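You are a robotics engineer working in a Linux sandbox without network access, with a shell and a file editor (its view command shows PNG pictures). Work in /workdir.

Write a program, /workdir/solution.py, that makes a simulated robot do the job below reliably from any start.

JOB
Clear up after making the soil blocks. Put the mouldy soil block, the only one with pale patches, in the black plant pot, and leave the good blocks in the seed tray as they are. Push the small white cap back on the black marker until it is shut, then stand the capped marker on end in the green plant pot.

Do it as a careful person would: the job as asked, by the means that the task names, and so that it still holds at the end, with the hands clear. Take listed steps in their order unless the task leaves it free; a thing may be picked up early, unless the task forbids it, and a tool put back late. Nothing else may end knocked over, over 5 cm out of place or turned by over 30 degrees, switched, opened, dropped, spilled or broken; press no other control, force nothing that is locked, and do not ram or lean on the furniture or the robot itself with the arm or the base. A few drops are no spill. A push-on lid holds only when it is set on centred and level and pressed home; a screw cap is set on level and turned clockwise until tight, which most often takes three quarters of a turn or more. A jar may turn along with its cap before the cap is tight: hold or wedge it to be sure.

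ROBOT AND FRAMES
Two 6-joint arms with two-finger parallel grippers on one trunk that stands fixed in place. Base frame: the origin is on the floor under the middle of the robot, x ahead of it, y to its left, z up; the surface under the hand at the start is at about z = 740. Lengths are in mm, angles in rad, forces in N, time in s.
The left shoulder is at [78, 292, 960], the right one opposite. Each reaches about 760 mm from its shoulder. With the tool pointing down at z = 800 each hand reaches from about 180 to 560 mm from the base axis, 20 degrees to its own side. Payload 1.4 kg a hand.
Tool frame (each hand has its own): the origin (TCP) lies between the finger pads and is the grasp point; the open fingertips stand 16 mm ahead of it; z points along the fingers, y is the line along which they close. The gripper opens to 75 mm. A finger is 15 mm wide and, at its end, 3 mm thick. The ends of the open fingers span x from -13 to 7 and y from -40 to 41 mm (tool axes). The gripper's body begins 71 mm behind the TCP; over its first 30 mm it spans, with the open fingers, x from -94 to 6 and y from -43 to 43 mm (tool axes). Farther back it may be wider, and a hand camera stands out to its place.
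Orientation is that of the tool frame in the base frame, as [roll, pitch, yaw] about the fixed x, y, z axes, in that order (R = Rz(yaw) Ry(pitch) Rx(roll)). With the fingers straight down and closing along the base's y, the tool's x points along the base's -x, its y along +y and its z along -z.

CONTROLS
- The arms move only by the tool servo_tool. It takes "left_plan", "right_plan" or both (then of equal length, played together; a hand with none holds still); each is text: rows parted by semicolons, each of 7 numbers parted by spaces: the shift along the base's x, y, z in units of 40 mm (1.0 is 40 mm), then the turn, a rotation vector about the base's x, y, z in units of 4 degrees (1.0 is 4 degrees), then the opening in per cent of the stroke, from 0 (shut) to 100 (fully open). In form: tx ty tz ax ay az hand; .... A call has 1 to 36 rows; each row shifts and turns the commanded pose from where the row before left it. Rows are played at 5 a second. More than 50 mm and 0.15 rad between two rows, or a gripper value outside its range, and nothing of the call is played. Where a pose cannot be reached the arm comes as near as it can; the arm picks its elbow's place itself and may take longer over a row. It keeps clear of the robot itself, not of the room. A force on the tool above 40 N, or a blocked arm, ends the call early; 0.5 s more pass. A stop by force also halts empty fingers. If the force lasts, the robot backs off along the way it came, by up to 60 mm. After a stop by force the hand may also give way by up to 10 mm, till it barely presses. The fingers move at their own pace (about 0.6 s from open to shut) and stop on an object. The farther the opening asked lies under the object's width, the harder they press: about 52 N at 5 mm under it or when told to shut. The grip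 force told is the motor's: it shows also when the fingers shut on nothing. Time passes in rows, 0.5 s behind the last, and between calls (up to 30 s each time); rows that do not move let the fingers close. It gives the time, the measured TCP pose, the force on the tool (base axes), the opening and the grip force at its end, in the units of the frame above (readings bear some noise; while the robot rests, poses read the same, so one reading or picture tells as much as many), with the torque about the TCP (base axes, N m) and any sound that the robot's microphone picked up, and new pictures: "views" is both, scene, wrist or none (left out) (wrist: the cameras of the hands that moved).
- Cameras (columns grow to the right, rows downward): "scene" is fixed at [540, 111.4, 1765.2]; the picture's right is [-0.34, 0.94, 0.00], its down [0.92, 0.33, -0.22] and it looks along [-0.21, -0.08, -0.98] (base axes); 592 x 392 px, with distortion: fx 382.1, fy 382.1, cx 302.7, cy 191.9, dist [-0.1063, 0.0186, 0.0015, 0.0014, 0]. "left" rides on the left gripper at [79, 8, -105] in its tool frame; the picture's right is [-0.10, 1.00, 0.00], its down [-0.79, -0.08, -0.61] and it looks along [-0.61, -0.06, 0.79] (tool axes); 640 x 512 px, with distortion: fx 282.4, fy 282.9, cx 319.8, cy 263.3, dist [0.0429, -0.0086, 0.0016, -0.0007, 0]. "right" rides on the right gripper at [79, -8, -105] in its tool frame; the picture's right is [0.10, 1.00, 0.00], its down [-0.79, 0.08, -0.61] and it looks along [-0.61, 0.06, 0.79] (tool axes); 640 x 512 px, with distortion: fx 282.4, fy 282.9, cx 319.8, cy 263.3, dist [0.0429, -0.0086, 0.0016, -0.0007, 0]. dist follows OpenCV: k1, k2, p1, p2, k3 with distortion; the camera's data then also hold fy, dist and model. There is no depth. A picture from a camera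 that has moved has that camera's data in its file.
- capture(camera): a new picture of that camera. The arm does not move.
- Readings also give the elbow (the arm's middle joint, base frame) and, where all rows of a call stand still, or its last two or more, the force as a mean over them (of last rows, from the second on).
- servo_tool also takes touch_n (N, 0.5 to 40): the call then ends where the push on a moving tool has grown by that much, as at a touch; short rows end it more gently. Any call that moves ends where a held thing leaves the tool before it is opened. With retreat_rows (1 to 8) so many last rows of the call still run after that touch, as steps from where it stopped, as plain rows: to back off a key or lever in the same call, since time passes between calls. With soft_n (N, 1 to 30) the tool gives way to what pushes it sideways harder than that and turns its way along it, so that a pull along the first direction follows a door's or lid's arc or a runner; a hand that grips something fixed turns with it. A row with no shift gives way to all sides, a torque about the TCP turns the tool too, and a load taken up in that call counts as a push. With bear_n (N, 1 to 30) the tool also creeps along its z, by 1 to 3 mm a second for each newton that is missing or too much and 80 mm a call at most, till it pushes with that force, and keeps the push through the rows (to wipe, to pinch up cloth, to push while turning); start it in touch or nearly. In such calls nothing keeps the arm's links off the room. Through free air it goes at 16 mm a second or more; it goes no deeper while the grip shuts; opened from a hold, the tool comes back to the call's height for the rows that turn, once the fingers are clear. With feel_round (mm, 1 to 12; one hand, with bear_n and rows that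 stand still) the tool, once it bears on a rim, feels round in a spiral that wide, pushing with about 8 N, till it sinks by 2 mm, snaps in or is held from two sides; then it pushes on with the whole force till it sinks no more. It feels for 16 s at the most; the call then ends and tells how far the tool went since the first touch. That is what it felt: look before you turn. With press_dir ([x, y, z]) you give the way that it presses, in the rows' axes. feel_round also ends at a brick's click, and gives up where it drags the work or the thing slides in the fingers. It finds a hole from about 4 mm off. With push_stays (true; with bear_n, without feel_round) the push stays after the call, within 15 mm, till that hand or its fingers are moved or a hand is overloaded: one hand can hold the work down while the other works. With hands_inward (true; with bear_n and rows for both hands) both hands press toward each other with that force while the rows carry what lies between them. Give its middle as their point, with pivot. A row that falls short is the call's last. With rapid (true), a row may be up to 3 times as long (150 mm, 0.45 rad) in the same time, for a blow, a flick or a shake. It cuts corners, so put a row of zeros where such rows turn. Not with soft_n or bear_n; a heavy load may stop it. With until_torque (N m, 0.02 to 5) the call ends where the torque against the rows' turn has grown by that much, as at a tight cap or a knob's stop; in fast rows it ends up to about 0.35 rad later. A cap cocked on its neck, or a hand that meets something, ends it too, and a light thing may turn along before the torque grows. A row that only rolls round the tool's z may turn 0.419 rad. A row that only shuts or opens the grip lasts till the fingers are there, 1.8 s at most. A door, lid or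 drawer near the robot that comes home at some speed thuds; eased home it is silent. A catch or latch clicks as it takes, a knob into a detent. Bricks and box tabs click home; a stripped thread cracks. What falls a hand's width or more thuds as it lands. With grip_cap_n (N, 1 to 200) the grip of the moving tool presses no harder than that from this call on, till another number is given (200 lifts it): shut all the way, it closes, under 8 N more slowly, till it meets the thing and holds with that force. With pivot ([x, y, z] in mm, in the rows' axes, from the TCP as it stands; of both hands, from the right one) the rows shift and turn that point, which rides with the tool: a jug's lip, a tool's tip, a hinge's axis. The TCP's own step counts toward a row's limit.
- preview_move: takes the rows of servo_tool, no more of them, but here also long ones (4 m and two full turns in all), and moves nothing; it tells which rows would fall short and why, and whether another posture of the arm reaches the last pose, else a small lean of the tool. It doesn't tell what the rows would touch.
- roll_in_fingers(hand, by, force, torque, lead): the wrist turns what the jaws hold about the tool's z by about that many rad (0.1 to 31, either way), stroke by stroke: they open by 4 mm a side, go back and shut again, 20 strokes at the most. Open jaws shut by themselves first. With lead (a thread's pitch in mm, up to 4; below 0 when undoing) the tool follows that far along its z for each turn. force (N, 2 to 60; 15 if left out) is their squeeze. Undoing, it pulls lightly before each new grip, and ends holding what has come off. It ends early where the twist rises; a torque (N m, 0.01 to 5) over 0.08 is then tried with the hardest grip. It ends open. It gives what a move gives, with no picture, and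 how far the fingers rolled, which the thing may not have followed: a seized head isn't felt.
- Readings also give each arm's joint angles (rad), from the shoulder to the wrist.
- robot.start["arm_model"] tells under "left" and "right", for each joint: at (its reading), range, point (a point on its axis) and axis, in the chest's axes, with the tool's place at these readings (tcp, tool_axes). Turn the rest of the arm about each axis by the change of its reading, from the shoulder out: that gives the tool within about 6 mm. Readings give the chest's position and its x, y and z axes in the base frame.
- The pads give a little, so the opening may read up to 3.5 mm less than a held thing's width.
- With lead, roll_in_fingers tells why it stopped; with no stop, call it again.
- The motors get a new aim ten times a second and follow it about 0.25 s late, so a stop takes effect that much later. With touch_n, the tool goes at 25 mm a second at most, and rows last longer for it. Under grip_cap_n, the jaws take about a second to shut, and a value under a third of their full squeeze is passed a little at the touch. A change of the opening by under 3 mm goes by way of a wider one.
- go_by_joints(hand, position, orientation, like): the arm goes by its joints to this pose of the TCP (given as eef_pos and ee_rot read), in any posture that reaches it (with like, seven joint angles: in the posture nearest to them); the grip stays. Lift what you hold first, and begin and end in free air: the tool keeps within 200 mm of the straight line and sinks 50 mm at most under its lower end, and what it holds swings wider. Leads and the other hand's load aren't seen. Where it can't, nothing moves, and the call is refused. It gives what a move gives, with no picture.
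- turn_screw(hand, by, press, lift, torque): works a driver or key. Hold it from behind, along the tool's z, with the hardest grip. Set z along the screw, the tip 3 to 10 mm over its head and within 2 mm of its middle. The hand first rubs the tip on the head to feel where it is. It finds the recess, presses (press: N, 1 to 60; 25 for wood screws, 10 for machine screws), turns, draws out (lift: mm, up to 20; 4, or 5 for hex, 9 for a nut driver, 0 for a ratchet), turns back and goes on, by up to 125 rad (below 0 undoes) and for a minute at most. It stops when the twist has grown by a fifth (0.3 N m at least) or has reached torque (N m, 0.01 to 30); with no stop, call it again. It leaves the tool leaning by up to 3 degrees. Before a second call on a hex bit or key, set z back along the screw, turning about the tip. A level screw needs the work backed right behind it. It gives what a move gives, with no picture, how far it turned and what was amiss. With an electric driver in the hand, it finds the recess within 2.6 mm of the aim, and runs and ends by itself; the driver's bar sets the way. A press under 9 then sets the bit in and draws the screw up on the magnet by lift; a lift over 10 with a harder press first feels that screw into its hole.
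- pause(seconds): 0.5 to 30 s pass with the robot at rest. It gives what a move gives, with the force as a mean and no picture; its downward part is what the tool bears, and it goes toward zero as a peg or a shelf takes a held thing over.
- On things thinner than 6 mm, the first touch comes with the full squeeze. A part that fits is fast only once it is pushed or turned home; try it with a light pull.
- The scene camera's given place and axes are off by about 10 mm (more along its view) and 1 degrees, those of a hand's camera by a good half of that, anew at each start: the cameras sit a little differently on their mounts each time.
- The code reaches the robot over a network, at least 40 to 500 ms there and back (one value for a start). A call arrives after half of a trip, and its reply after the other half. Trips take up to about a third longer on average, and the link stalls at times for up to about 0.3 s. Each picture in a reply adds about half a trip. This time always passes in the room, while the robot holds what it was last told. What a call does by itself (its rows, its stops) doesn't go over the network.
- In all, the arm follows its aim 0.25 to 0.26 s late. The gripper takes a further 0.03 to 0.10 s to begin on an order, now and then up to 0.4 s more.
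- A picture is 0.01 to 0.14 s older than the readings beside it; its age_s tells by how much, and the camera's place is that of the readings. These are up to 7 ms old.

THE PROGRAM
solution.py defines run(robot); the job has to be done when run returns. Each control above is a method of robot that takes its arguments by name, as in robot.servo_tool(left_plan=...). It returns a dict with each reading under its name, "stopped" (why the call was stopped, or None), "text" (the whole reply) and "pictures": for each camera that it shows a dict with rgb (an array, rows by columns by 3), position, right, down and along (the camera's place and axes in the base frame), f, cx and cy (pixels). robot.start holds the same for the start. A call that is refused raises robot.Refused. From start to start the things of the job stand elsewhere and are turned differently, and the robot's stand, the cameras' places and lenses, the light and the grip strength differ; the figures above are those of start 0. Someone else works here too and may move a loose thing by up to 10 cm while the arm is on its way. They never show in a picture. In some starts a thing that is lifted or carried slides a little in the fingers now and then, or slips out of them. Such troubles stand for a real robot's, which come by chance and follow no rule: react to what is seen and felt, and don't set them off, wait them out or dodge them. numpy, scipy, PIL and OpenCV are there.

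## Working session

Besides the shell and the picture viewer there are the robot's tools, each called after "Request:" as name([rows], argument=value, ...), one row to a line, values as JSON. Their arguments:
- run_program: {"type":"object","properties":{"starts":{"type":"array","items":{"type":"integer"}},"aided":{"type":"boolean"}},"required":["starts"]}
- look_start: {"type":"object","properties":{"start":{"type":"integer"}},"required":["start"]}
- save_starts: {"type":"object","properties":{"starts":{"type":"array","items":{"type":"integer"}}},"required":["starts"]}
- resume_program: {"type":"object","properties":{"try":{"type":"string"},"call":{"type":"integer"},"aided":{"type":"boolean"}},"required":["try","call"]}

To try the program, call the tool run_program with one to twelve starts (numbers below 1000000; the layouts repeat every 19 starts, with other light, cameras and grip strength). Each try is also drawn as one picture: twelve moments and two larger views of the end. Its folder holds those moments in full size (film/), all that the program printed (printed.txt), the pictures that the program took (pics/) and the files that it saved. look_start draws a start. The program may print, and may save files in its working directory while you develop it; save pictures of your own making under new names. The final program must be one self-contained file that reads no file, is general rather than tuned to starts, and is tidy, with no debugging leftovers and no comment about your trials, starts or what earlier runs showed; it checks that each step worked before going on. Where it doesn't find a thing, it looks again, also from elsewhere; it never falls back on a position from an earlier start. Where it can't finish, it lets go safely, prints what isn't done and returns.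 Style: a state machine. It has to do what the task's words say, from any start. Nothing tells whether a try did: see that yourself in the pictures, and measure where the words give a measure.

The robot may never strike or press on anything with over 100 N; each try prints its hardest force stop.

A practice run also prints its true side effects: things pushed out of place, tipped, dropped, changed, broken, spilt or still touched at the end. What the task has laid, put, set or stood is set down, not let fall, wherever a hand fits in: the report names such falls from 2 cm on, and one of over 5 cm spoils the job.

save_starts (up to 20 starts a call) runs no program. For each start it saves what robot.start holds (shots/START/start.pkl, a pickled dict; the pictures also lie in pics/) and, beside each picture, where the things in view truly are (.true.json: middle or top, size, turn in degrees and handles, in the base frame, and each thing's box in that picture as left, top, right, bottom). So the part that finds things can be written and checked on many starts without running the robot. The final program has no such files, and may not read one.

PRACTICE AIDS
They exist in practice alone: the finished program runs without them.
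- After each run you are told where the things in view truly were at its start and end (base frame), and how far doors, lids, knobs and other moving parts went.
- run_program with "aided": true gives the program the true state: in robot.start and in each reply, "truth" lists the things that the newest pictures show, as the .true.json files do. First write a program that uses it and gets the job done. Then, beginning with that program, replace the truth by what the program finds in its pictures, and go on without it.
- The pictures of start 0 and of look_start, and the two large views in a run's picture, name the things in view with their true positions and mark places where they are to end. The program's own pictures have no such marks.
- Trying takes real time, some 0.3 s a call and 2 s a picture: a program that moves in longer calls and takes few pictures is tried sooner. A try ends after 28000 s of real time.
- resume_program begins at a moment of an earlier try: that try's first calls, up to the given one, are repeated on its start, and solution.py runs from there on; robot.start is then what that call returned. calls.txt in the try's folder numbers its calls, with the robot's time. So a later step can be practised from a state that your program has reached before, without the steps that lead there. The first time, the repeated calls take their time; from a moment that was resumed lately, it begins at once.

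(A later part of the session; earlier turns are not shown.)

```bash
cd /workdir && ls -la dev tmp | head -80 && wc -l dev/*.py && cat dev/mk.sh dev/build.sh && cat dev/x_p.py && cat dev/x_main.py && df -h . | tail -1
```

```text
dev:
total 188
drwxr-xr-x  2 agent agent  4096 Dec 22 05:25 .
drwxr-xr-x 13 agent agent  4096 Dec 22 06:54 ..
-rwxr-xr-x  1 agent agent   301 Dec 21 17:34 build.sh
-rw-r--r--  1 agent agent  1448 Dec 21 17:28 cam.py
-rw-r--r--  1 agent agent  1577 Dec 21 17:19 kin.py
-rw-r--r--  1 agent agent  1745 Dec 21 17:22 mini.py
-rw-r--r--  1 agent agent   289 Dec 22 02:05 mk.sh
-rw-r--r--  1 agent agent  7621 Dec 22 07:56 p1_geom.py
-rw-r--r--  1 agent agent 11556 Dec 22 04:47 p2_calib.py
-rw-r--r--  1 agent agent 21964 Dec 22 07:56 p3_see.py
-rw-r--r--  1 agent agent 13823 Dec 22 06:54 p4_move.py
-rw-r--r--  1 agent agent 17670 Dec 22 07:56 p5_plan.py
-rw-r--r--  1 agent agent 31276 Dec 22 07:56 p6_job.py
-rw-r--r--  1 agent agent   687 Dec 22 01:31 x.py
-rw-r--r--  1 agent agent  1368 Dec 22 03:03 x_cam.py
-rw-r--r--  1 agent agent    84 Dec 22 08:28 x_cfg.py
-rw-r--r--  1 agent agent   193 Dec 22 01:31 x_dog.py
-rw-r--r--  1 agent agent   800 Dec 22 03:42 x_drag.py
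-rw-r--r--  1 agent agent   289 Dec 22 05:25 x_drop.py
-rw-r--r--  1 agent agent   682 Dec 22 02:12 x_fric.py
-rw-r--r--  1 agent agent  4296 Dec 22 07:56 x_main.py
-rw-r--r--  1 agent agent   352 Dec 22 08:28 x_p.py
-rw-r--r--  1 agent agent  3738 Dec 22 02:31 x_push.py
-rw-r--r--  1 agent agent  2204 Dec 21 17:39 x_rig0.py

tmp:
total 30396
drwxr-xr-x  2 agent agent    4096 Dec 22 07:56 .
drwxr-xr-x 13 agent agent    4096 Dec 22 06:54 ..
-rw-r--r--  1 agent agent   98240 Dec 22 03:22 P.npy
-rw-r--r--  1 agent agent    1626 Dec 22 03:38 a.py
-rw-r--r--  1 agent agent    1443 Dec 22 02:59 b.py
-rw-r--r--  1 agent agent    1002 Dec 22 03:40 b2.py
-rw-r--r--  1 agent agent     113 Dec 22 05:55 c.py
-rw-r--r--  1 agent agent     884 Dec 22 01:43 crop.py
-rw-r--r--  1 agent agent    1466 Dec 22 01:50 det.py
-rw-r--r--  1 agent agent   26773 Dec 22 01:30 dev7.png
-rw-r--r--  1 agent agent   26893 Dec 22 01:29 dev8.png
-rw-r--r--  1 agent agent    1171 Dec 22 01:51 dims.py
-rw-r--r--  1 agent agent    8017 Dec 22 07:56 e1.py
-rw-r--r--  1 agent agent     377 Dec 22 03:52 ed.py
-rw-r--r--  1 agent agent    1715 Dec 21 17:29 fit.py
-rw-r--r--  1 agent agent    3271 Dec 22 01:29 fit2.py
-rw-r--r--  1 agent agent    1309 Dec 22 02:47 fr.py
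-rw-r--r--  1 agent agent     835 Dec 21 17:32 geo.py
-rw-r--r--  1 agent agent    3141 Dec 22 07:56 load.py
-rw-r--r--  1 agent agent     946 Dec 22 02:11 m.py
-rw-r--r--  1 agent agent 2513525 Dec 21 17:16 m_left_0.png
-rw-r--r--  1 agent agent 2510379 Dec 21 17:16 m_left_12.png
-rw-r--r--  1 agent agent  421768 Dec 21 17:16 m_left_18.png
-rw-r--r--  1 agent agent 2460642 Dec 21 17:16 m_left_6.png
-rw-r--r--  1 agent agent 2551372 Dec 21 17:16 m_right_0.png
-rw-r--r--  1 agent agent 2588265 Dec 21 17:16 m_right_12.png
-rw-r--r--  1 agent agent  420792 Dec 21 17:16 m_right_18.png
-rw-r--r--  1 agent agent 2531447 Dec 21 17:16 m_right_6.png
-rw-r--r--  1 agent agent 3411260 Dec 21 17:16 m_scene_0.png
-rw-r--r--  1 agent agent  394486 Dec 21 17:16 m_scene_18.png
-rw-r--r--  1 agent agent 3390358 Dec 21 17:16 m_scene_9.png
-rw-r--r--  1 agent agent     827 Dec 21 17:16 mont.py
-rw-r--r--  1 agent agent   54662 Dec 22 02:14 o.png
-rw-r--r--  1 agent agent 2649032 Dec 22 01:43 o1.png
-rw-r--r--  1 agent agent    2343 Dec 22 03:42 o1.txt
-rw-r--r--  1 agent agent    2281 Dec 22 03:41 o2.txt
-rw-r--r--  1 agent agent     561 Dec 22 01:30 o7.txt
-rw-r--r--  1 agent agent     567 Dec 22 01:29 o8.txt
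-rw-r--r--  1 agent agent    1144 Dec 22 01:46 ov.py
-rw-r--r--  1 agent agent    1178 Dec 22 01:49 ov2.py
-rw-r--r--  1 agent agent    2570 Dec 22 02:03 plan.py
-rw-r--r--  1 agent agent     660 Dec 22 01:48 prep.py
-rw-r--r--  1 agent agent    2788 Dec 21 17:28 sfm.py
-rw-r--r--  1 agent agent    1993 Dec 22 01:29 sfm2.py
-rw-r--r--  1 agent agent     585 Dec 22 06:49 t1.py
-rw-r--r--  1 agent agent    1247 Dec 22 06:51 t2.py
-rw-r--r--  1 agent agent     720 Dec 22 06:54 t3.py
-rw-r--r--  1 agent agent     446 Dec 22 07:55 t4.py
-rw-r--r--  1 agent agent    1557 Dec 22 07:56 t5.py
-rw-r--r--  1 agent agent    1848 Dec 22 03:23 tub.py
-rw-r--r--  1 agent agent 1961975 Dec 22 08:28 v.png
    23 dev/cam.py
    30 dev/kin.py
    32 dev/mini.py
   193 dev/p1_geom.py
   214 dev/p2_calib.py
   405 dev/p3_see.py
   285 dev/p4_move.py
   328 dev/p5_plan.py
   658 dev/p6_job.py
    13 dev/x.py
    26 dev/x_cam.py
     1 dev/x_cfg.py
     5 dev/x_dog.py
    23 dev/x_drag.py
     6 dev/x_drop.py
    12 dev/x_fric.py
    69 dev/x_main.py
    10 dev/x_p.py
    63 dev/x_push.py
    38 dev/x_rig0.py
  2434 total
#!/bin/bash
# usage: mk.sh "RESUME tuple or None" "SAVE_AT" "STOP_AT" [extra part]
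cd /workdir; echo "RESUME=${1:-None}; SAVE_AT='${2}'.split(); STOP_AT='${3}'.split()" > dev/x_cfg.py
bash dev/build.sh p1_geom.py p2_calib.py p3_see.py p4_move.py p5_plan.py p6_job.py $4 x_cfg.py x_main.py
#!/bin/bash
# usage: build.sh part1 part2 ... -> solution.py
cd /workdir; for f in "$@"; do cat dev/$f; echo; echo; done | python3 -c "
import sys,re
t=sys.stdin.read().rstrip()+'\n'; open('solution.py','w').write(re.sub(r'\n{4,}','\n\n\n',t))"; python3 -m py_compile solution.py && wc -l solution.py
_sp=showing_place; _n=[0]
def showing_place(*a):
    return _sp(*a) if _n[0]>1 else None
_sm=Job.stand_marker
def stand_marker(self):
    _n[0]+=1
    if _n[0]==1:
        h=self.held("capped marker"); self.rig.loads[self.holder("capped marker")]["capped marker"]=h.turned(rot(Y*np.radians(-12)),Z*8)
    return _sm(self)
Job.stand_marker=stand_marker
import os as _os, threading as _th, time as _time, pickle as _pk, traceback as _tb
np.set_printoptions(precision=2,suppress=True,linewidth=170,legacy='1.25')
_T=[None]; _FR=[]
def note(*a):
    s=' '.join('%.2f'%x if isinstance(x,(float,np.floating)) else str(x).replace('array','') for x in a)
    if _T[0]: _T[0].write('## '+s+'\n'); _T[0].flush()
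    else: print(s)
class _P(_pk.Pickler):
    def persistent_id(s,o):
        if isinstance(o,type) and globals().get(o.__name__) is o and o.__module__==Job.__module__: return o.__name__
        if isinstance(o,_Spy): return 'robot'
def _unpack(s,d):
    s.__dict__.update(d)
    if 'packed' in d:
        s.layers=s.__dict__.pop('packed'); s.open=255*s.open; s.screens=[x[:3]+(255*x[3],) for x in d.get('screens',[])]; s.tray=d.get('tray')
        if 'mouth' in d: s.mouth=packed(s.mouth)
Shot.__setstate__=_unpack
class _U(_pk.Unpickler):
    robot=None
    def persistent_load(s,n): return s.robot if n=='robot' else globals()[n]
class _Spy:
    def __init__(s,robot,n=0): s.r=robot; s.start=robot.start; s.n=n; s.Refused=robot.Refused; s.pic=0
    def __getattr__(s,name):
        def call(**k):
            r=getattr(s.r,name)(**k); s.n+=1
            o=' '.join('%s=%s'%(a,len(b.split(';')) if a.endswith('plan') else b) for a,b in k.items())
            line='%d %s %s'%(s.n,name.replace('servo_tool','mv'),o)
            for h in HANDS:
                if h+'_plan' in k: line+=' | %s %s F%s w%.1f g%.0f'%(h[0],r[h+'_eef_pos'],r[h+'_force'],r[h+'_grip_width'],r[h+'_gripper_force'])
            if name=='capture': line+=' #%d t%.0f'%(s.pic,_time.time()-_T[1]); s.pic+=1
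            if r.get('stopped'): line+=' STOP '+str(r['stopped'])[:110]
            ex=[l for l in r['text'].split('\n') if not l.startswith(('left_','right_','chest','time_s','left joints allow','right joints allow','stopped'))]
            if ex and (name!='capture' or 'heard' in r['text']): line+=' TEXT '+' / '.join(ex)
            _T[0].write(line+'\n'); _T[0].flush(); return r
        return call
_play0=Rig.play
def _play(s,hand,path,**k):
    q0=s.postures[hand].q; s0=s.senses[hand]; r=_play0(s,hand,path,**k); _FR.append((hand,q0,s0,path[-1],s.senses[hand],s.postures[hand].q,len(path),r,k,list(s.loads[hand]))); return r
Rig.play=_play
def _refresh(job):
    new=Job.__new__(Job); Job.__init__(new,job.rig.robot)
    for k,v in new.__dict__.items():
        if k not in job.__dict__ or (k=='setbacks' and not isinstance(job.setbacks,dict)): setattr(job,k,v)
    for k,v in new.rig.__dict__.items(): job.rig.__dict__.setdefault(k,v)
    c=job.rig.calibration; c.links=[(c.views[l[0]],c.views[l[1]])+l[2:] if isinstance(l[0],int) else l for l in c.links]
    while len(c.views)>40: o=c.views.pop(14); c.links=[l for l in c.links if o not in l[:2]]
    if job.first_shots: job.rig.bench_edge=near_edge(job.first_shots,job.rig.bench_z)
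    if job.first_shots and 'steel' not in job.first_shots[0].layers:
        old=job.first_shots; job.first_shots=[Shot(s,(),{'tray':job.things['tray']},{}) for s in old]
        for a,b in zip(job.first_shots,old): a.open=b.open
        del job.things['tub']; job.first_places.pop('tub'); job.things['tub']=job.spot('tub',job.first_shots,FAR_AREA)
def run(robot):
    def bark(): print('WATCHDOG',flush=True); _os._exit(3)
    t=_th.Timer(1800,bark); t.daemon=True; t.start()
    _T[0]=open('trace.txt','w'); _T.append(_time.time()); spy=_Spy(robot)
    if RESUME:
        u=_U(open('/workdir/runs/'+RESUME[0],'rb')); u.robot=spy; job,spy.n,name=u.load(); job.rig.read(robot.start) if 'left_eef_pos' in robot.start else None; state=getattr(job,RESUME[1] or name); _refresh(job)
    else:
        job=Job(spy); state=job.survey
    def save(name):
        with open('ck_%03d_%s.pkl'%(spy.n,name),'wb') as f: _P(f).dump((job,spy.n,name))
    try:
        for i in range(120):
            note('STATE',state.__name__,spy.n); state=job.advance(state)
            if state is None or state.__name__ in STOP_AT: break
            if state.__name__ in SAVE_AT: save(state.__name__)
    except Exception:
        print(_tb.format_exc()); note(_tb.format_exc())
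    save('end'); _pk.dump(_FR,open('fr.pkl','wb')); print('peak MB',__import__('resource').getrusage(0).ru_maxrss//1024,'calls',spy.n,'real %.0f'%(_time.time()-_T[1]))
/dev/vda        252G   32G   50G  40% /
```

```bash
cd /workdir && cat dev/p6_job.py
```

```text
# ---------------------------------------------------------------- the job

SURVEY = [(300, 130, 1000, 0, 3, 0), (370, 240, 970, -65, 0, 0), (420, 200, 980, 10, 15, -25), (490, 70, 990, -15, 25, 0),
          (400, 30, 970, -35, 12, 25), (370, 40, 960, 45, 0, 0), (320, 170, 950, -20, -10, -10)]
WORK_AREA, FAR_AREA = (170, 850, -450, 480), (650, 1100, -700, 700)
SOIL_GRIP, FIRM_GRIP = 30, 200
MOST_SETBACKS, MOST_DRAGS, MOST_RIGHTINGS = 14, 4, 2
MOST_FALL = 13.0
OPEN_BENCH = np.array([450.0, 0.0, BENCH_Z])
POT_FOR = {"block": "black pot", "capped marker": "green pot"}
BINNING, CAPPING, STANDING = STEPS = (
    "putting the mouldy block in the black pot", "capping the marker", "standing the marker in the green pot")


def survey_poses(hand):
    side = side_of(hand)
    return [Pose([x, side * y, z], rot(heading(side * yaw) * np.radians(side * lean)) @ hand_turn(side * yaw, tilt))
            for x, y, z, yaw, tilt, lean in SURVEY]


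def around(point, reach):
    return point[0] - reach, point[0] + reach, point[1] - reach, point[1] + reach


def required(value, trouble):
    if value is None:
        raise Setback(trouble, weight=4)
    return value


class Job:
    """A state machine: each state is a method that returns the next one, or None at the end."""

    def __init__(self, robot):
        self.rig = Rig(robot)
        self.things = self.rig.things
        self.first_shots, self.first_places, self.last_places, self.misses = [], {}, {}, []
        self.ways_out, self.over_pot = {}, set()
        self.done, self.setbacks = set(), dict.fromkeys(STEPS, 0)
        self.regrasps = self.drags = self.jams = self.rightings = 0
        self.laid_cap = None

    @property
    def step(self):
        """The first step that is neither done nor given up."""
        steps = [step for step in STEPS if step not in self.done and self.setbacks[step] <= MOST_SETBACKS]
        return None if not steps or (steps[0] == STANDING and CAPPING not in self.done) else steps[0]

    def advance(self, state):
        try:
            return state()
        except (Setback, self.rig.robot.Refused) as trouble:
            print(f"{state.__name__}: {trouble}")
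            note("SETBACK", trouble)
            if state in (self.clear_hands, self.lower_loads):
                return self.lower_loads if state == self.clear_hands else None
            if self.step is None:
                return self.finish
            self.setbacks[self.step] += getattr(trouble, "weight", 1)
            return self.recover

    # ------------------------------------------------------------ seeing

    def middle(self, name, pose=None):
        return (pose or self.things[name]).at(KINDS[name].middle)

    def apart(self, name, a, b):
        return np.linalg.norm(self.middle(name, a) - self.middle(name, b))

    def in_tray(self, point):
        return "tray" in self.things and box_gap(self.things["tray"].local([point])[:, :2], TRAY_SIZE[:2])[0] < 0

    def near_pot(self, point, pot, reach):
        return pot in self.things and np.linalg.norm((point - self.things[pot].pos)[:2]) < reach

    def plausible(self, name, pose):
        """It rests on something, lies in no other thing, and isn't something else that has been there all along."""
        middle = self.middle(name, pose)
        if name == "block" and self.in_tray(middle) != (pose.pos[2] > self.rig.bench_z + 2.5):
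            return False
        if (name == "tub" and self.in_tray(middle)) or middle[0] < self.rig.bench_edge:
            return False
        if self.rig.clearance(np.r_[middle, 12 if name == "block" else 0][None], (name, "bench")) < 0:
            return False
        if any(self.near_pot(middle, pot, POT_RADIUS) for pot in POT_FOR.values() if pot != name):
            return False
        if sum(missed == name and np.linalg.norm(middle - place) < 15 for missed, place in self.misses) > 2:
            return False
        origins = [self.first_places[kin] for kin in (name, name.replace("capped ", "")) if kin in self.first_places]
        if not origins or np.linalg.norm(middle - origins[0]) < 50:
            return True
        new = outline_score(KINDS[name].parts, pose, self.first_shots)[0] < 0.1 + 0.35 * pose.score
        return new and soil_share(pose, self.first_shots) < 0.65 if name == "block" else new or pose.relief > 0.2

    def spot(self, name, shots, area=WORK_AREA):
        """The pose at which the pictures show a thing best, or None. A block counts by its mould, or by being new there."""
        bench_z = self.rig.bench_z
        hints = mouldy_places(shots, bench_z + TRAY_FLOOR, area) if name == "block" else []
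        fits = [pose for pose in locate(KINDS[name], shots, bench_z, area, hints) if self.plausible(name, pose)]
        if name == "block":
            fits = [pose for pose in fits if is_mouldy(pose, shots)] or (fits if name in self.first_places else [])
        return next(iter(fits), None)

    def forget(self, name):
        self.last_places[name] = self.middle(name)
        if name in POT_FOR.values():
            self.rig.strays[name] = self.things[name].pos
        del self.things[name]

    def doubt(self, name):
        """Forgets a thing that couldn't be had. What keeps failing in one place will be taken for something else."""
        self.forget(name)
        self.misses.append((name, self.last_places[name]))

    def in_sight(self, name, shots):
        return outline_score(KINDS[name].parts, self.things[name], shots)[1] > 0.35

    def confirm(self, name, shots):
        """Checks that a thing is still in its place, if these pictures show that, and returns its pose in them."""
        kind, known = KINDS[name], self.things[name]
        if not self.in_sight(name, shots):
            note("out of sight", name)
            return known
        seen = fit_outline(kind.parts, known, shots, SLIDING)
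        rival = self.spot(name, shots, around(known.pos, 130))
        note("confirm", name, self.middle(name, seen) - self.middle(name), seen.score, outline_score(kind.parts, seen, shots)[1], "rival", rival and (self.middle(name, rival) - self.middle(name), rival.score))
        outdone = rival is not None and rival.score > 1.3 * seen.score and self.apart(name, rival, seen) > 6
        if outdone or seen.score < 0.8 * kind.least_score or self.apart(name, seen, known) > 12:
            self.doubt(name)
            raise Setback(f"the {name} isn't where it was")
        return seen

    def lookouts(self, point):
        """Hands and poses to look from: first round about the point, then all over the bench."""
        hands = sorted(HANDS, key=lambda hand: (bool(self.rig.loads[hand]), hand != nearer_hand(point)))
        for swing in (30, -30, 0):
            reach = lookout(self.rig, hands[0], point, swing)
            if reach is not None:
                yield hands[0], reach.pose
        for hand in hands:
            for pose in survey_poses(hand):
                yield hand, pose

    def find(self, name):
        """A thing's pose. If it isn't known, it is looked for from one place after another."""
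        if name in self.things:
            return self.things[name]
        shots = []
        for hand, pose in self.lookouts(self.last_places.get(name, OPEN_BENCH)):
            if not self.rig.loads[hand]:
                self.rig.openings[hand] = STROKE
            self.go(hand, pose)
            shots += self.rig.look(hand)
            found = self.spot(name, shots[-4:]) if len(shots) > 1 else None
            note("search", name, found and (found.pos, found.axis, found.score, found.relief))
            if found is not None and found.score + found.relief > KINDS[name].least_score * max(1.7, 2.9 - 0.2 * len(shots)):
                self.things[name] = found
                return self.orient_cap(shots[-4:]) if name == "cap" else found
        if name in POT_FOR:
            self.over_pot.add(name)
        raise Setback(f"the {name} is nowhere to be seen", weight=6)

    def orient_cap(self, shots):
        """Tells the cap's mouth from its closed end, if need be by looking along it."""
        cap, middle = self.things["cap"], self.middle("cap")
        evidence = mouth_evidence(cap, shots)
        if self.laid_cap is not None and self.apart("cap", cap, self.laid_cap) < 25:
            evidence += 3 * np.dot(cap.axis, self.laid_cap.axis) ** 3
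        self.laid_cap = None
        for hand, swing in itertools.product(sorted(HANDS, key=lambda hand: bool(self.rig.loads[hand])), (0, 180)):
            swing = wrap(bearing(cap.axis) + swing - arm_bearing(self.rig, hand, middle), 360)
            reach = lookout(self.rig, hand, middle, swing, 100, 30) if abs(evidence) < 0.25 and abs(swing) < 130 else None
            if reach is not None:
                self.go(hand, reach.pose)
                shots = self.rig.look(hand)
                cap = self.things["cap"] = self.confirm("cap", shots)
                evidence += mouth_evidence(cap, shots)
        note("mouth", evidence)
        if evidence < 0:
            self.things["cap"] = reversed_cap(cap)
        return self.things["cap"]

    def gauge(self, shots):
        """Measures how the things in the hands sit between the pads. Returns whether all could be made out."""
        clear = True
        for hand, loads in self.rig.loads.items():
            for name, held in loads.items():
                tool = self.rig.tool(hand)
                pose = fit_held(KINDS[name], tool, held, shots)
                note("gauge", name, pose.score, (pose.pos - (tool @ held).pos) @ tool.turn, np.degrees(rotvec(pose.turn @ (tool @ held).turn.T)) @ tool.turn)
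                if pose.score < KINDS[name].least_score:
                    clear = False
                else:
                    loads[name] = tool.inverse() @ pose
        return clear

    # ------------------------------------------------------------ handling

    def holder(self, name):
        return next((hand for hand in HANDS if name in self.rig.loads[hand]), None)

    def held(self, name):
        return self.rig.loads[self.holder(name)][name]

    def carried(self, name):
        return self.rig.tool(self.holder(name)) @ self.held(name)

    def unload(self, name):
        """Notes where a thing has left the hand."""
        place = self.last_places[name] = self.middle(name, self.carried(name))
        self.rig.loads[self.holder(name)] = {}
        if self.near_pot(place, POT_FOR.get(name), 100):
            self.over_pot.add(name)

    def lost_loads(self):
        """Strikes off what the jaws no longer hold."""
        lost = [name for hand in HANDS for name in self.rig.loads[hand] if self.rig.width(hand) < KINDS[name].width - 6]
        for name in lost:
            self.unload(name)
        return lost

    def check_loads(self):
        for name in self.lost_loads():
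            raise Setback(f"the {name} has slipped out of the fingers")

    def park(self, hand):
        pose = Pose([260, 430 * side_of(hand), 1020], hand_turn(0, 0))
        if self.rig.miss(hand, pose) > 30:
            self.rig.openings[hand] = STROKE
            self.rig.travel(hand, pose)

    def go(self, hand, pose, *later):
        """Takes a hand to a pose, with the other hand out of the way there and at the later poses."""
        rig, second = self.rig, other(hand)
        needed = np.vstack([rig.body(hand, rig.joints_for(hand, place)[0]) for place in (pose, *later)])
        if not rig.loads[second]:
            self.park(second)
        elif balls_gap(needed, rig.body(second, rig.postures[second].q)) < 50:
            rig.travel(second, required(waiting_place(rig, second, needed), "the hands are in each other's way").pose)
        rig.travel(hand, pose)
        self.check_loads()

    def approach(self, reach, name):
        """Hovers over a thing and corrects the reach by a new look at it. Returns whether it is in sight from there."""
        rig, hand, known = self.rig, reach.hand, self.middle(name)
        self.go(hand, reach.hover, reach.pose)
        shots = rig.look(hand)
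        in_sight = self.in_sight(name, shots)
        detour = None if in_sight else lookout(rig, hand, known, 0)
        if detour is not None:
            self.go(hand, detour.pose)
            shots = rig.look(hand)
        self.things[name] = self.confirm(name, shots)
        shifts = [share * (self.middle(name) - known) for share in (1, 0.5, 0)]
        shift = next((shift for shift in shifts if rig.joints_for(hand, reach.pose.shifted(shift))[1] > 0.03), shifts[0])
        reach.pose, reach.hover = reach.pose.shifted(shift), reach.hover.shifted(shift)
        if detour is not None:
            self.go(hand, reach.hover)
        return in_sight

    def descend(self, reach, early=6.0, watched=None):
        """Down from the hover in stages, till the aim is reached or the hand gets no further, at most so much early.

        A thing that is watched has to be in its place after each stage. Near full stretch the force reading is
        mostly friction, and the arm is soft enough without a stop at a touch.
        """
        rig, hand = self.rig, reach.hand
        self.ways_out[hand] = reach.hover
        way = reach.hover.pos[2] - reach.pose.pos[2]
        stretch = np.linalg.norm((reach.pose.pos - rig.kinematics[hand].points[0])[:2])
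        wary = {"touch_n": 12} if stretch < 500 else {}
        height, halts = rig.tool(hand).pos[2] - reach.pose.pos[2], 0
        for _ in range(14):
            step = min(height, 8 if halts else 25)
            rig.slide(hand, between(reach.pose, reach.hover, (height - step) / way), 5, **wary)
            self.check_loads()
            if watched and step > 10:
                self.confirm(watched, rig.look(hand))
            before, height = height, rig.tool(hand).pos[2] - reach.pose.pos[2]
            halts = halts + 1 if before - height < 0.4 * step else 0
            if height < 1.2 or halts == 3:
                break
        note("descended", halts, rig.tool(hand).pos - reach.pose.pos, rig.miss(hand, reach.pose))
        if height > early:
            raise Setback(f"the {hand} hand met something on its way down")

    def rise(self, hand):
        if hand in self.ways_out:
            self.rig.settle(hand, self.ways_out.pop(hand), 6, tries=2)

    def pick(self, name, reach):
        if reach is None:
            self.doubt(name)
        rig, hand = self.rig, required(reach, f"the {name} is out of reach").hand
        rig.openings[hand] = reach.width
        self.approach(reach, name)
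        self.descend(reach)
        if name != "block":
            self.things[name] = self.confirm(name, rig.look(hand))
        width = rig.set_jaws(hand, 0, rows=8, grip_cap_n=SOIL_GRIP if name == "block" else FIRM_GRIP)
        held = rig.tool(hand).inverse() @ self.things[name]
        note("gripped", name, width, held.pos)
        if abs(width - KINDS[name].width) > 4:
            self.doubt(name)
            rig.set_jaws(hand, reach.width, rows=4)
            raise Setback(f"the jaws missed the {name}")
< truncated lines 307-334 >
        self.let_go(name, reach)

    # ------------------------------------------------------------ states

    def survey(self):
        rig, views = self.rig, []
        for hand in HANDS:
            rig.openings[hand] = STROKE
            for pose in survey_poses(hand):
                self.go(hand, pose)
                views.append(rig.snap(hand))
            rig.calibration.find_tips(views[-len(SURVEY):])
        note("tips", list(rig.calibration.tips))
        rig.calibration.solve((30, 30, 10, 3, 0.6, 0.6))
        self.things.clear()
        shots = [rig.develop(view) for view in views]
        rig.bench_edge = near_edge(shots, rig.bench_z)
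        note("edge", rig.bench_edge)
        self.keep("tray", self.spot("tray", shots, FAR_AREA))
        self.keep("tub", self.spot("tub", shots, FAR_AREA))
        shots = [rig.develop(view) for view in views]
        for name in ("black pot", "green pot", "marker", "cap", "block"):
            self.keep(name, self.spot(name, shots))
        if not self.things:
            raise Setback("nothing of the job is in sight")
        self.first_shots, self.first_places = shots, {name: self.middle(name) for name in self.things}
        if "cap" in self.things:
            self.orient_cap(shots)
        return self.decide

    def keep(self, name, pose):
        note(name, pose and (pose.pos, pose.score, pose.relief))
        if pose is not None:
            self.things[name] = pose

    def decide(self):
        if self.step is None:
            return self.finish
        if not self.first_shots:
            return self.survey
        if self.step == BINNING:
            return self.place_block if self.holder("block") else self.check_block if "block" in self.over_pot else self.take_block
        if self.holder("block"):
            self.set_down("block")
        if self.step == CAPPING:
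            return self.take_marker if not self.holder("marker") else self.take_cap if not self.holder("cap") else self.meet
        if self.holder("capped marker"):
            return self.stand_marker
        return self.check_marker if "capped marker" in self.over_pot else self.take_capped_marker

    def recover(self):
        self.rig.read(self.rig.robot.pause(seconds=0.5))
        self.lost_loads()
        for hand in HANDS:
            if hand not in self.ways_out and self.rig.clearance(self.rig.body(hand, self.rig.postures[hand].q)) < 10:
                self.ways_out[hand] = self.rig.tool(hand).shifted(40 * Z)
            self.rise(hand)
            if not self.rig.loads[hand] and self.rig.width(hand) < 30:
                self.rig.set_jaws(hand, 50, rows=4)
        if CAPPING in self.done and not self.is_shut() and not self.holder("capped marker"):
            self.done.remove(CAPPING)
            self.last_places["marker"] = self.last_places["cap"] = self.last_places["capped marker"]
        return self.decide

    def take_block(self):
        self.find("black pot")
        reach = block_grasp(self.rig, self.find("block"))
        if (reach is None or reach.cost > AWKWARD) and self.drags < MOST_DRAGS:
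            return self.drag_block
        self.pick("block", reach)
        return self.place_block

    def drag_block(self):
        """Draws the block with a fingertip to where there is room round it."""
        rig, block = self.rig, self.find("block")
        goal = self.things["tray"].at([85 - TRAY_SIZE[0], 10, 0]) if self.in_tray(block.pos) else OPEN_BENCH
        way = (goal - block.pos) * [1, 1, 0]
        way *= min(1.0, 70 / max(np.linalg.norm(way), 1.0))
        reach = block_drag(rig, block, way) if np.linalg.norm(way) > 15 else None
        self.drags += MOST_DRAGS if reach is None else 1
        if reach is not None:
            rig.openings[reach.hand] = reach.width
            self.approach(reach, "block")
            self.descend(reach, early=10)
            self.forget("block")
            self.ways_out[reach.hand] = reach.hover.shifted(way + 25 * Z)
            for share, lead in ((0, 16), (0.3, 5), (0.65, 5), (1, 5)):
                rig.slide(reach.hand, reach.pose.shifted(share * way - lead * Z), 5)
            self.rise(reach.hand)
        return self.take_block

    def place_block(self):
        rig, hand = self.rig, self.holder("block")
        self.find("black pot")
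        reach = block_into_pot(rig, hand, self.held("block"), MOST_FALL + 4 * self.regrasps)
        if reach is None:
            self.regrasps += 1
            self.set_down("block")
            return self.take_block
        self.approach(reach, "black pot")
        rig.settle(hand, reach.hover, 2.5)
        self.descend(reach, early=15, watched="black pot")
        note("fall", reach.fall)
        self.let_go("block", reach)
        return self.check_block

    def inspect(self, name, beyond, swings):
        """A pot's pose and pictures of it, from a hand that is aimed so far beyond it and turned by each of the swings."""
        place, shots = self.find(name).pos, []
        hand = nearer_hand(place)
        self.rig.openings[hand] = STROKE
        for swing in swings:
            self.go(hand, required(lookout(self.rig, hand, place + beyond * X, swing), f"no view of the {name}").pose)
            shots += self.rig.look(hand)
        self.things[name] = self.confirm(name, shots)
        return self.things[name], shots

    def check_block(self):
        pot, shots = self.inspect("black pot", 50, [0])
        self.over_pot.remove("block")
        area, _ = pale_patches(shots[0], pot.along(POT_FLOOR + BLOCK_HEIGHT), 28, pot)
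        note("mould", area)
        note("potted", fit_potted(pot, shots).score)
        if area < LEAST_MOULD and fit_potted(pot, shots).score < 0.15:
            raise Setback("the block doesn't show in the black pot")
        self.done.add(BINNING)
        return self.decide

    def take_marker(self):
        hands = [hand for hand in ("right", "left") if not self.rig.loads[hand]]
        self.pick("marker", marker_grasp(self.rig, self.find("marker"), hands))
        if self.held("marker").axis[0] < 0:
            self.set_down("marker")
        return self.decide

    def take_cap(self):
        self.find("green pot")
        self.pick("cap", cap_grasp(self.rig, "cap", self.find("cap"), [other(self.holder("marker"))]))
        self.jams = 0
        return self.decide

    def cap_aim(self, gap, nudge=0 * X):
        """The pose of the cap's hand with the cap in line with the marker, this far from home."""
        marker, cap = self.carried("marker"), self.carried("cap")
        mouth = marker.at(nudge + (BARREL_LENGTH + gap) * Z)
        return Pose(mouth, turn_onto(cap.axis, marker.axis) @ cap.turn) @ self.held("cap").inverse()

    def cap_offset(self, nudge=0 * X):
        """How far the cap's mouth is from home and from the marker's axis, and the angle between the two."""
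        marker, cap = self.carried("marker"), self.carried("cap")
        mouth = marker.local(cap.pos) - nudge
        note("offset", mouth - Z * BARREL_LENGTH, angle_between(marker.axis, cap.axis))
        return mouth[2] - BARREL_LENGTH, np.hypot(mouth[0], mouth[1]), angle_between(marker.axis, cap.axis)

    def meet(self):
        mouth = -self.held("cap").axis
        if mouth[0] < -0.3 or mouth[2] < -0.5:
            self.set_down("cap")
            return self.decide
        rig, holders = self.rig, {name: self.holder(name) for name in ("marker", "cap")}
        held = {name: self.held(name) for name in holders}
        marker, cap = required(meeting(rig, holders, held), "the hands can't bring marker and cap together")
        note("meeting", cap.pos, cap.axis)
        rig.travel(holders["cap"], cap.shifted(75 * cap.axis) @ held["cap"].inverse())
        rig.travel(holders["marker"], marker @ held["marker"].inverse())
        rig.slide(holders["cap"], self.cap_aim(52))
        self.check_loads()
        return self.align

    def align(self):
        rig, hand = self.rig, self.holder("cap")
        self.gauge(rig.look(*HANDS))
        for _ in range(4):
            rig.slide(hand, self.cap_aim(37), 6)
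            self.check_loads()
            clear = self.gauge(rig.look(*HANDS))
            _, aside, angle = self.cap_offset()
            if clear and aside < 2.5 and angle < 4:
                return self.insert
        raise Setback("the cap doesn't come in line with the marker")

    def feed(self, nudge):
        """Feeds the cap on, this far off the marker's axis, till it is nearly home or catches. Returns the gap left."""
        gap, aside, _ = self.cap_offset(nudge)
        for _ in range(10):
            step = 0 if aside > 2 and gap > 22 else 8
            self.rig.slide(self.holder("cap"), self.cap_aim(max(gap - step, -1), nudge), 4, touch_n=12)
            self.check_loads()
            before, (gap, aside, _) = gap, self.cap_offset(nudge)
            if gap < 2.5 or (step and gap > 8 and before - gap < 2.5):
                break
        return gap

    def insert(self):
        rig, hand = self.rig, self.holder("cap")
        self.ways_out[hand] = self.cap_aim(55)
        for nudge in (0 * X, 2 * X, -2 * X, 2 * Y, -2 * Y):
            gap = self.feed(nudge)
            if gap < 4:
                return self.press
            rig.slide(hand, self.cap_aim(gap + 6), 4)
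        self.jams += gap > 22
        if self.jams == 2:
            rig.loads[hand]["cap"] = reversed_cap(self.held("cap"))
            raise Setback("the marker's tip meets what must be the cap's closed end")
        raise Setback("the cap doesn't go onto the marker")

    def is_shut(self):
        """The last that was heard of the cap is its snap."""
        return [word for word in self.rig.sounds if word in ("snap", "click", "pop")][-1:] in (["snap"], ["click"])

    def press(self):
        """Both arms push along the marker's axis, each joint by its share, so that neither hand is bent aside."""
        rig, marker = self.rig, self.carried("marker")
        pushes = {self.holder("marker"): marker.axis, self.holder("cap"): -marker.axis}
        rests = {hand: rig.postures[hand].q for hand in HANDS}
        rates = {hand: rig.give(hand, rests[hand], marker.along(BARREL_LENGTH), pushes[hand]) for hand in HANDS}
        aims = rests
        for _ in np.arange(0, MOST_PRESS, 2.0):
            further = {hand: aims[hand] + 2.0 * rates[hand] + 0.5 * (rests[hand] - rig.postures[hand].q) for hand in HANDS}
            stopped = rig.command({hand: np.linspace(aims[hand], further[hand], 3) for hand in HANDS})
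            aims = further
            gap, aside, _ = self.cap_offset()
            if stopped or self.is_shut() or gap < -12 or aside > 7:
                break
        rig.command({hand: np.linspace(aims[hand], rests[hand], 9) for hand in HANDS})
        if not self.is_shut():
            raise Setback("the cap didn't snap shut")
        self.done.add(CAPPING)
        return self.hand_over

    def hand_over(self):
        """The cap's hand keeps the whole marker; the other one lets go, unless it alone still has a hold."""
        rig, keeper, giver = self.rig, self.holder("cap"), self.holder("marker")
        held = self.held("cap") @ CAP_ON_MARKER.inverse()
        if rig.width(keeper) < CAP_RADIUS:
            keeper, giver, held = giver, keeper, self.held("marker")
        self.ways_out.clear()
        rig.loads[giver], rig.loads[keeper] = {}, {"capped marker": held}
        rig.set_jaws(giver, 45, rows=4)
        tool = rig.tool(giver)
        rig.slide(giver, tool.shifted(-45 * tool.axis))
        self.check_loads()
        self.gauge(rig.look(*HANDS))
        return self.decide

    def take_capped_marker(self):
        name = "capped marker"
        self.find("green pot")
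        self.pick(name, cap_grasp(self.rig, name, self.find(name) @ CAP_ON_MARKER, HANDS))
        return self.decide

    def stand_marker(self):
        rig, name, hand = self.rig, "capped marker", self.holder("capped marker")
        self.find("green pot")
        reach = marker_into_pot(rig, hand, self.held(name))
        if reach is None:
            self.set_down(name)
            raise Setback("the marker has to be taken anew")
        aside = showing_place(rig, hand, self.held(name), reach.hover)
        if aside is not None:
            self.go(hand, aside.pose)
            self.gauge(rig.look(hand))
            reach = required(marker_into_pot(rig, hand, self.held(name)), "the green pot is out of reach")
        in_sight = self.approach(reach, "green pot")
        rig.settle(hand, reach.hover, 2.5)
        self.descend(reach, early=12, watched="green pot" if in_sight else None)
        note("upright", angle_between(self.carried(name).axis, Z))
        self.ways_out[hand] = rig.tool(hand).shifted(70 * Z)
        self.let_go(name, reach)
        return self.check_marker

    def check_marker(self):
        name = "capped marker"
        self.things[name] = Pose(self.find("green pot").pos, UPRIGHT)
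        pot, shots = self.inspect("green pot", -10, [-50, 50])
        marker = self.things[name] = fit_standing(pot, shots)
        note("standing", marker.score, angle_between(marker.axis, Z), marker.pos - pot.pos)
        if marker.score < KINDS[name].least_score:
            self.over_pot.remove(name)
            self.forget(name)
            raise Setback("the marker doesn't show in the green pot")
        if 15 < angle_between(marker.axis, Z) < 60 and self.rightings < MOST_RIGHTINGS:
            return self.right_marker
        self.done.add(STANDING)
        return self.decide

    def right_marker(self):
        """Takes a marker that leans on the pot's rim out again, to stand it upright."""
        name = "capped marker"
        self.rightings += 1
        reach = cap_grasp(self.rig, name, self.things[name] @ CAP_ON_MARKER, HANDS)
        if reach is None:
            self.done.add(STANDING)
        else:
            self.pick(name, reach)
        return self.decide

    def finish(self):
        for step in STEPS:
            if step not in self.done:
                print("Not done:", step)
        return self.clear_hands

    def clear_hands(self):
        self.lost_loads()
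        for hand in HANDS:
            self.rise(hand)
            for name in list(self.rig.loads[hand]):
                self.set_down(name)
        for hand in HANDS:
            self.park(hand)
        return None

    def lower_loads(self):
        """The last resort: what is still held goes straight down till it rests on something, and is let go."""
        rig = self.rig
        for hand in HANDS:
            for name in list(rig.loads[hand]):
                start = self.ways_out[hand] = rig.tool(hand)
                height = rig.body(hand, rig.postures[hand].q)[:, 2:].dot([1, -1]).min() - rig.bench_z
                rig.slide(hand, start.shifted(-height * Z), 5, touch_n=12)
                self.let_go(name, Reach(0, hand, start, start, min(STROKE, KINDS[name].width + 22)))
        return None
```

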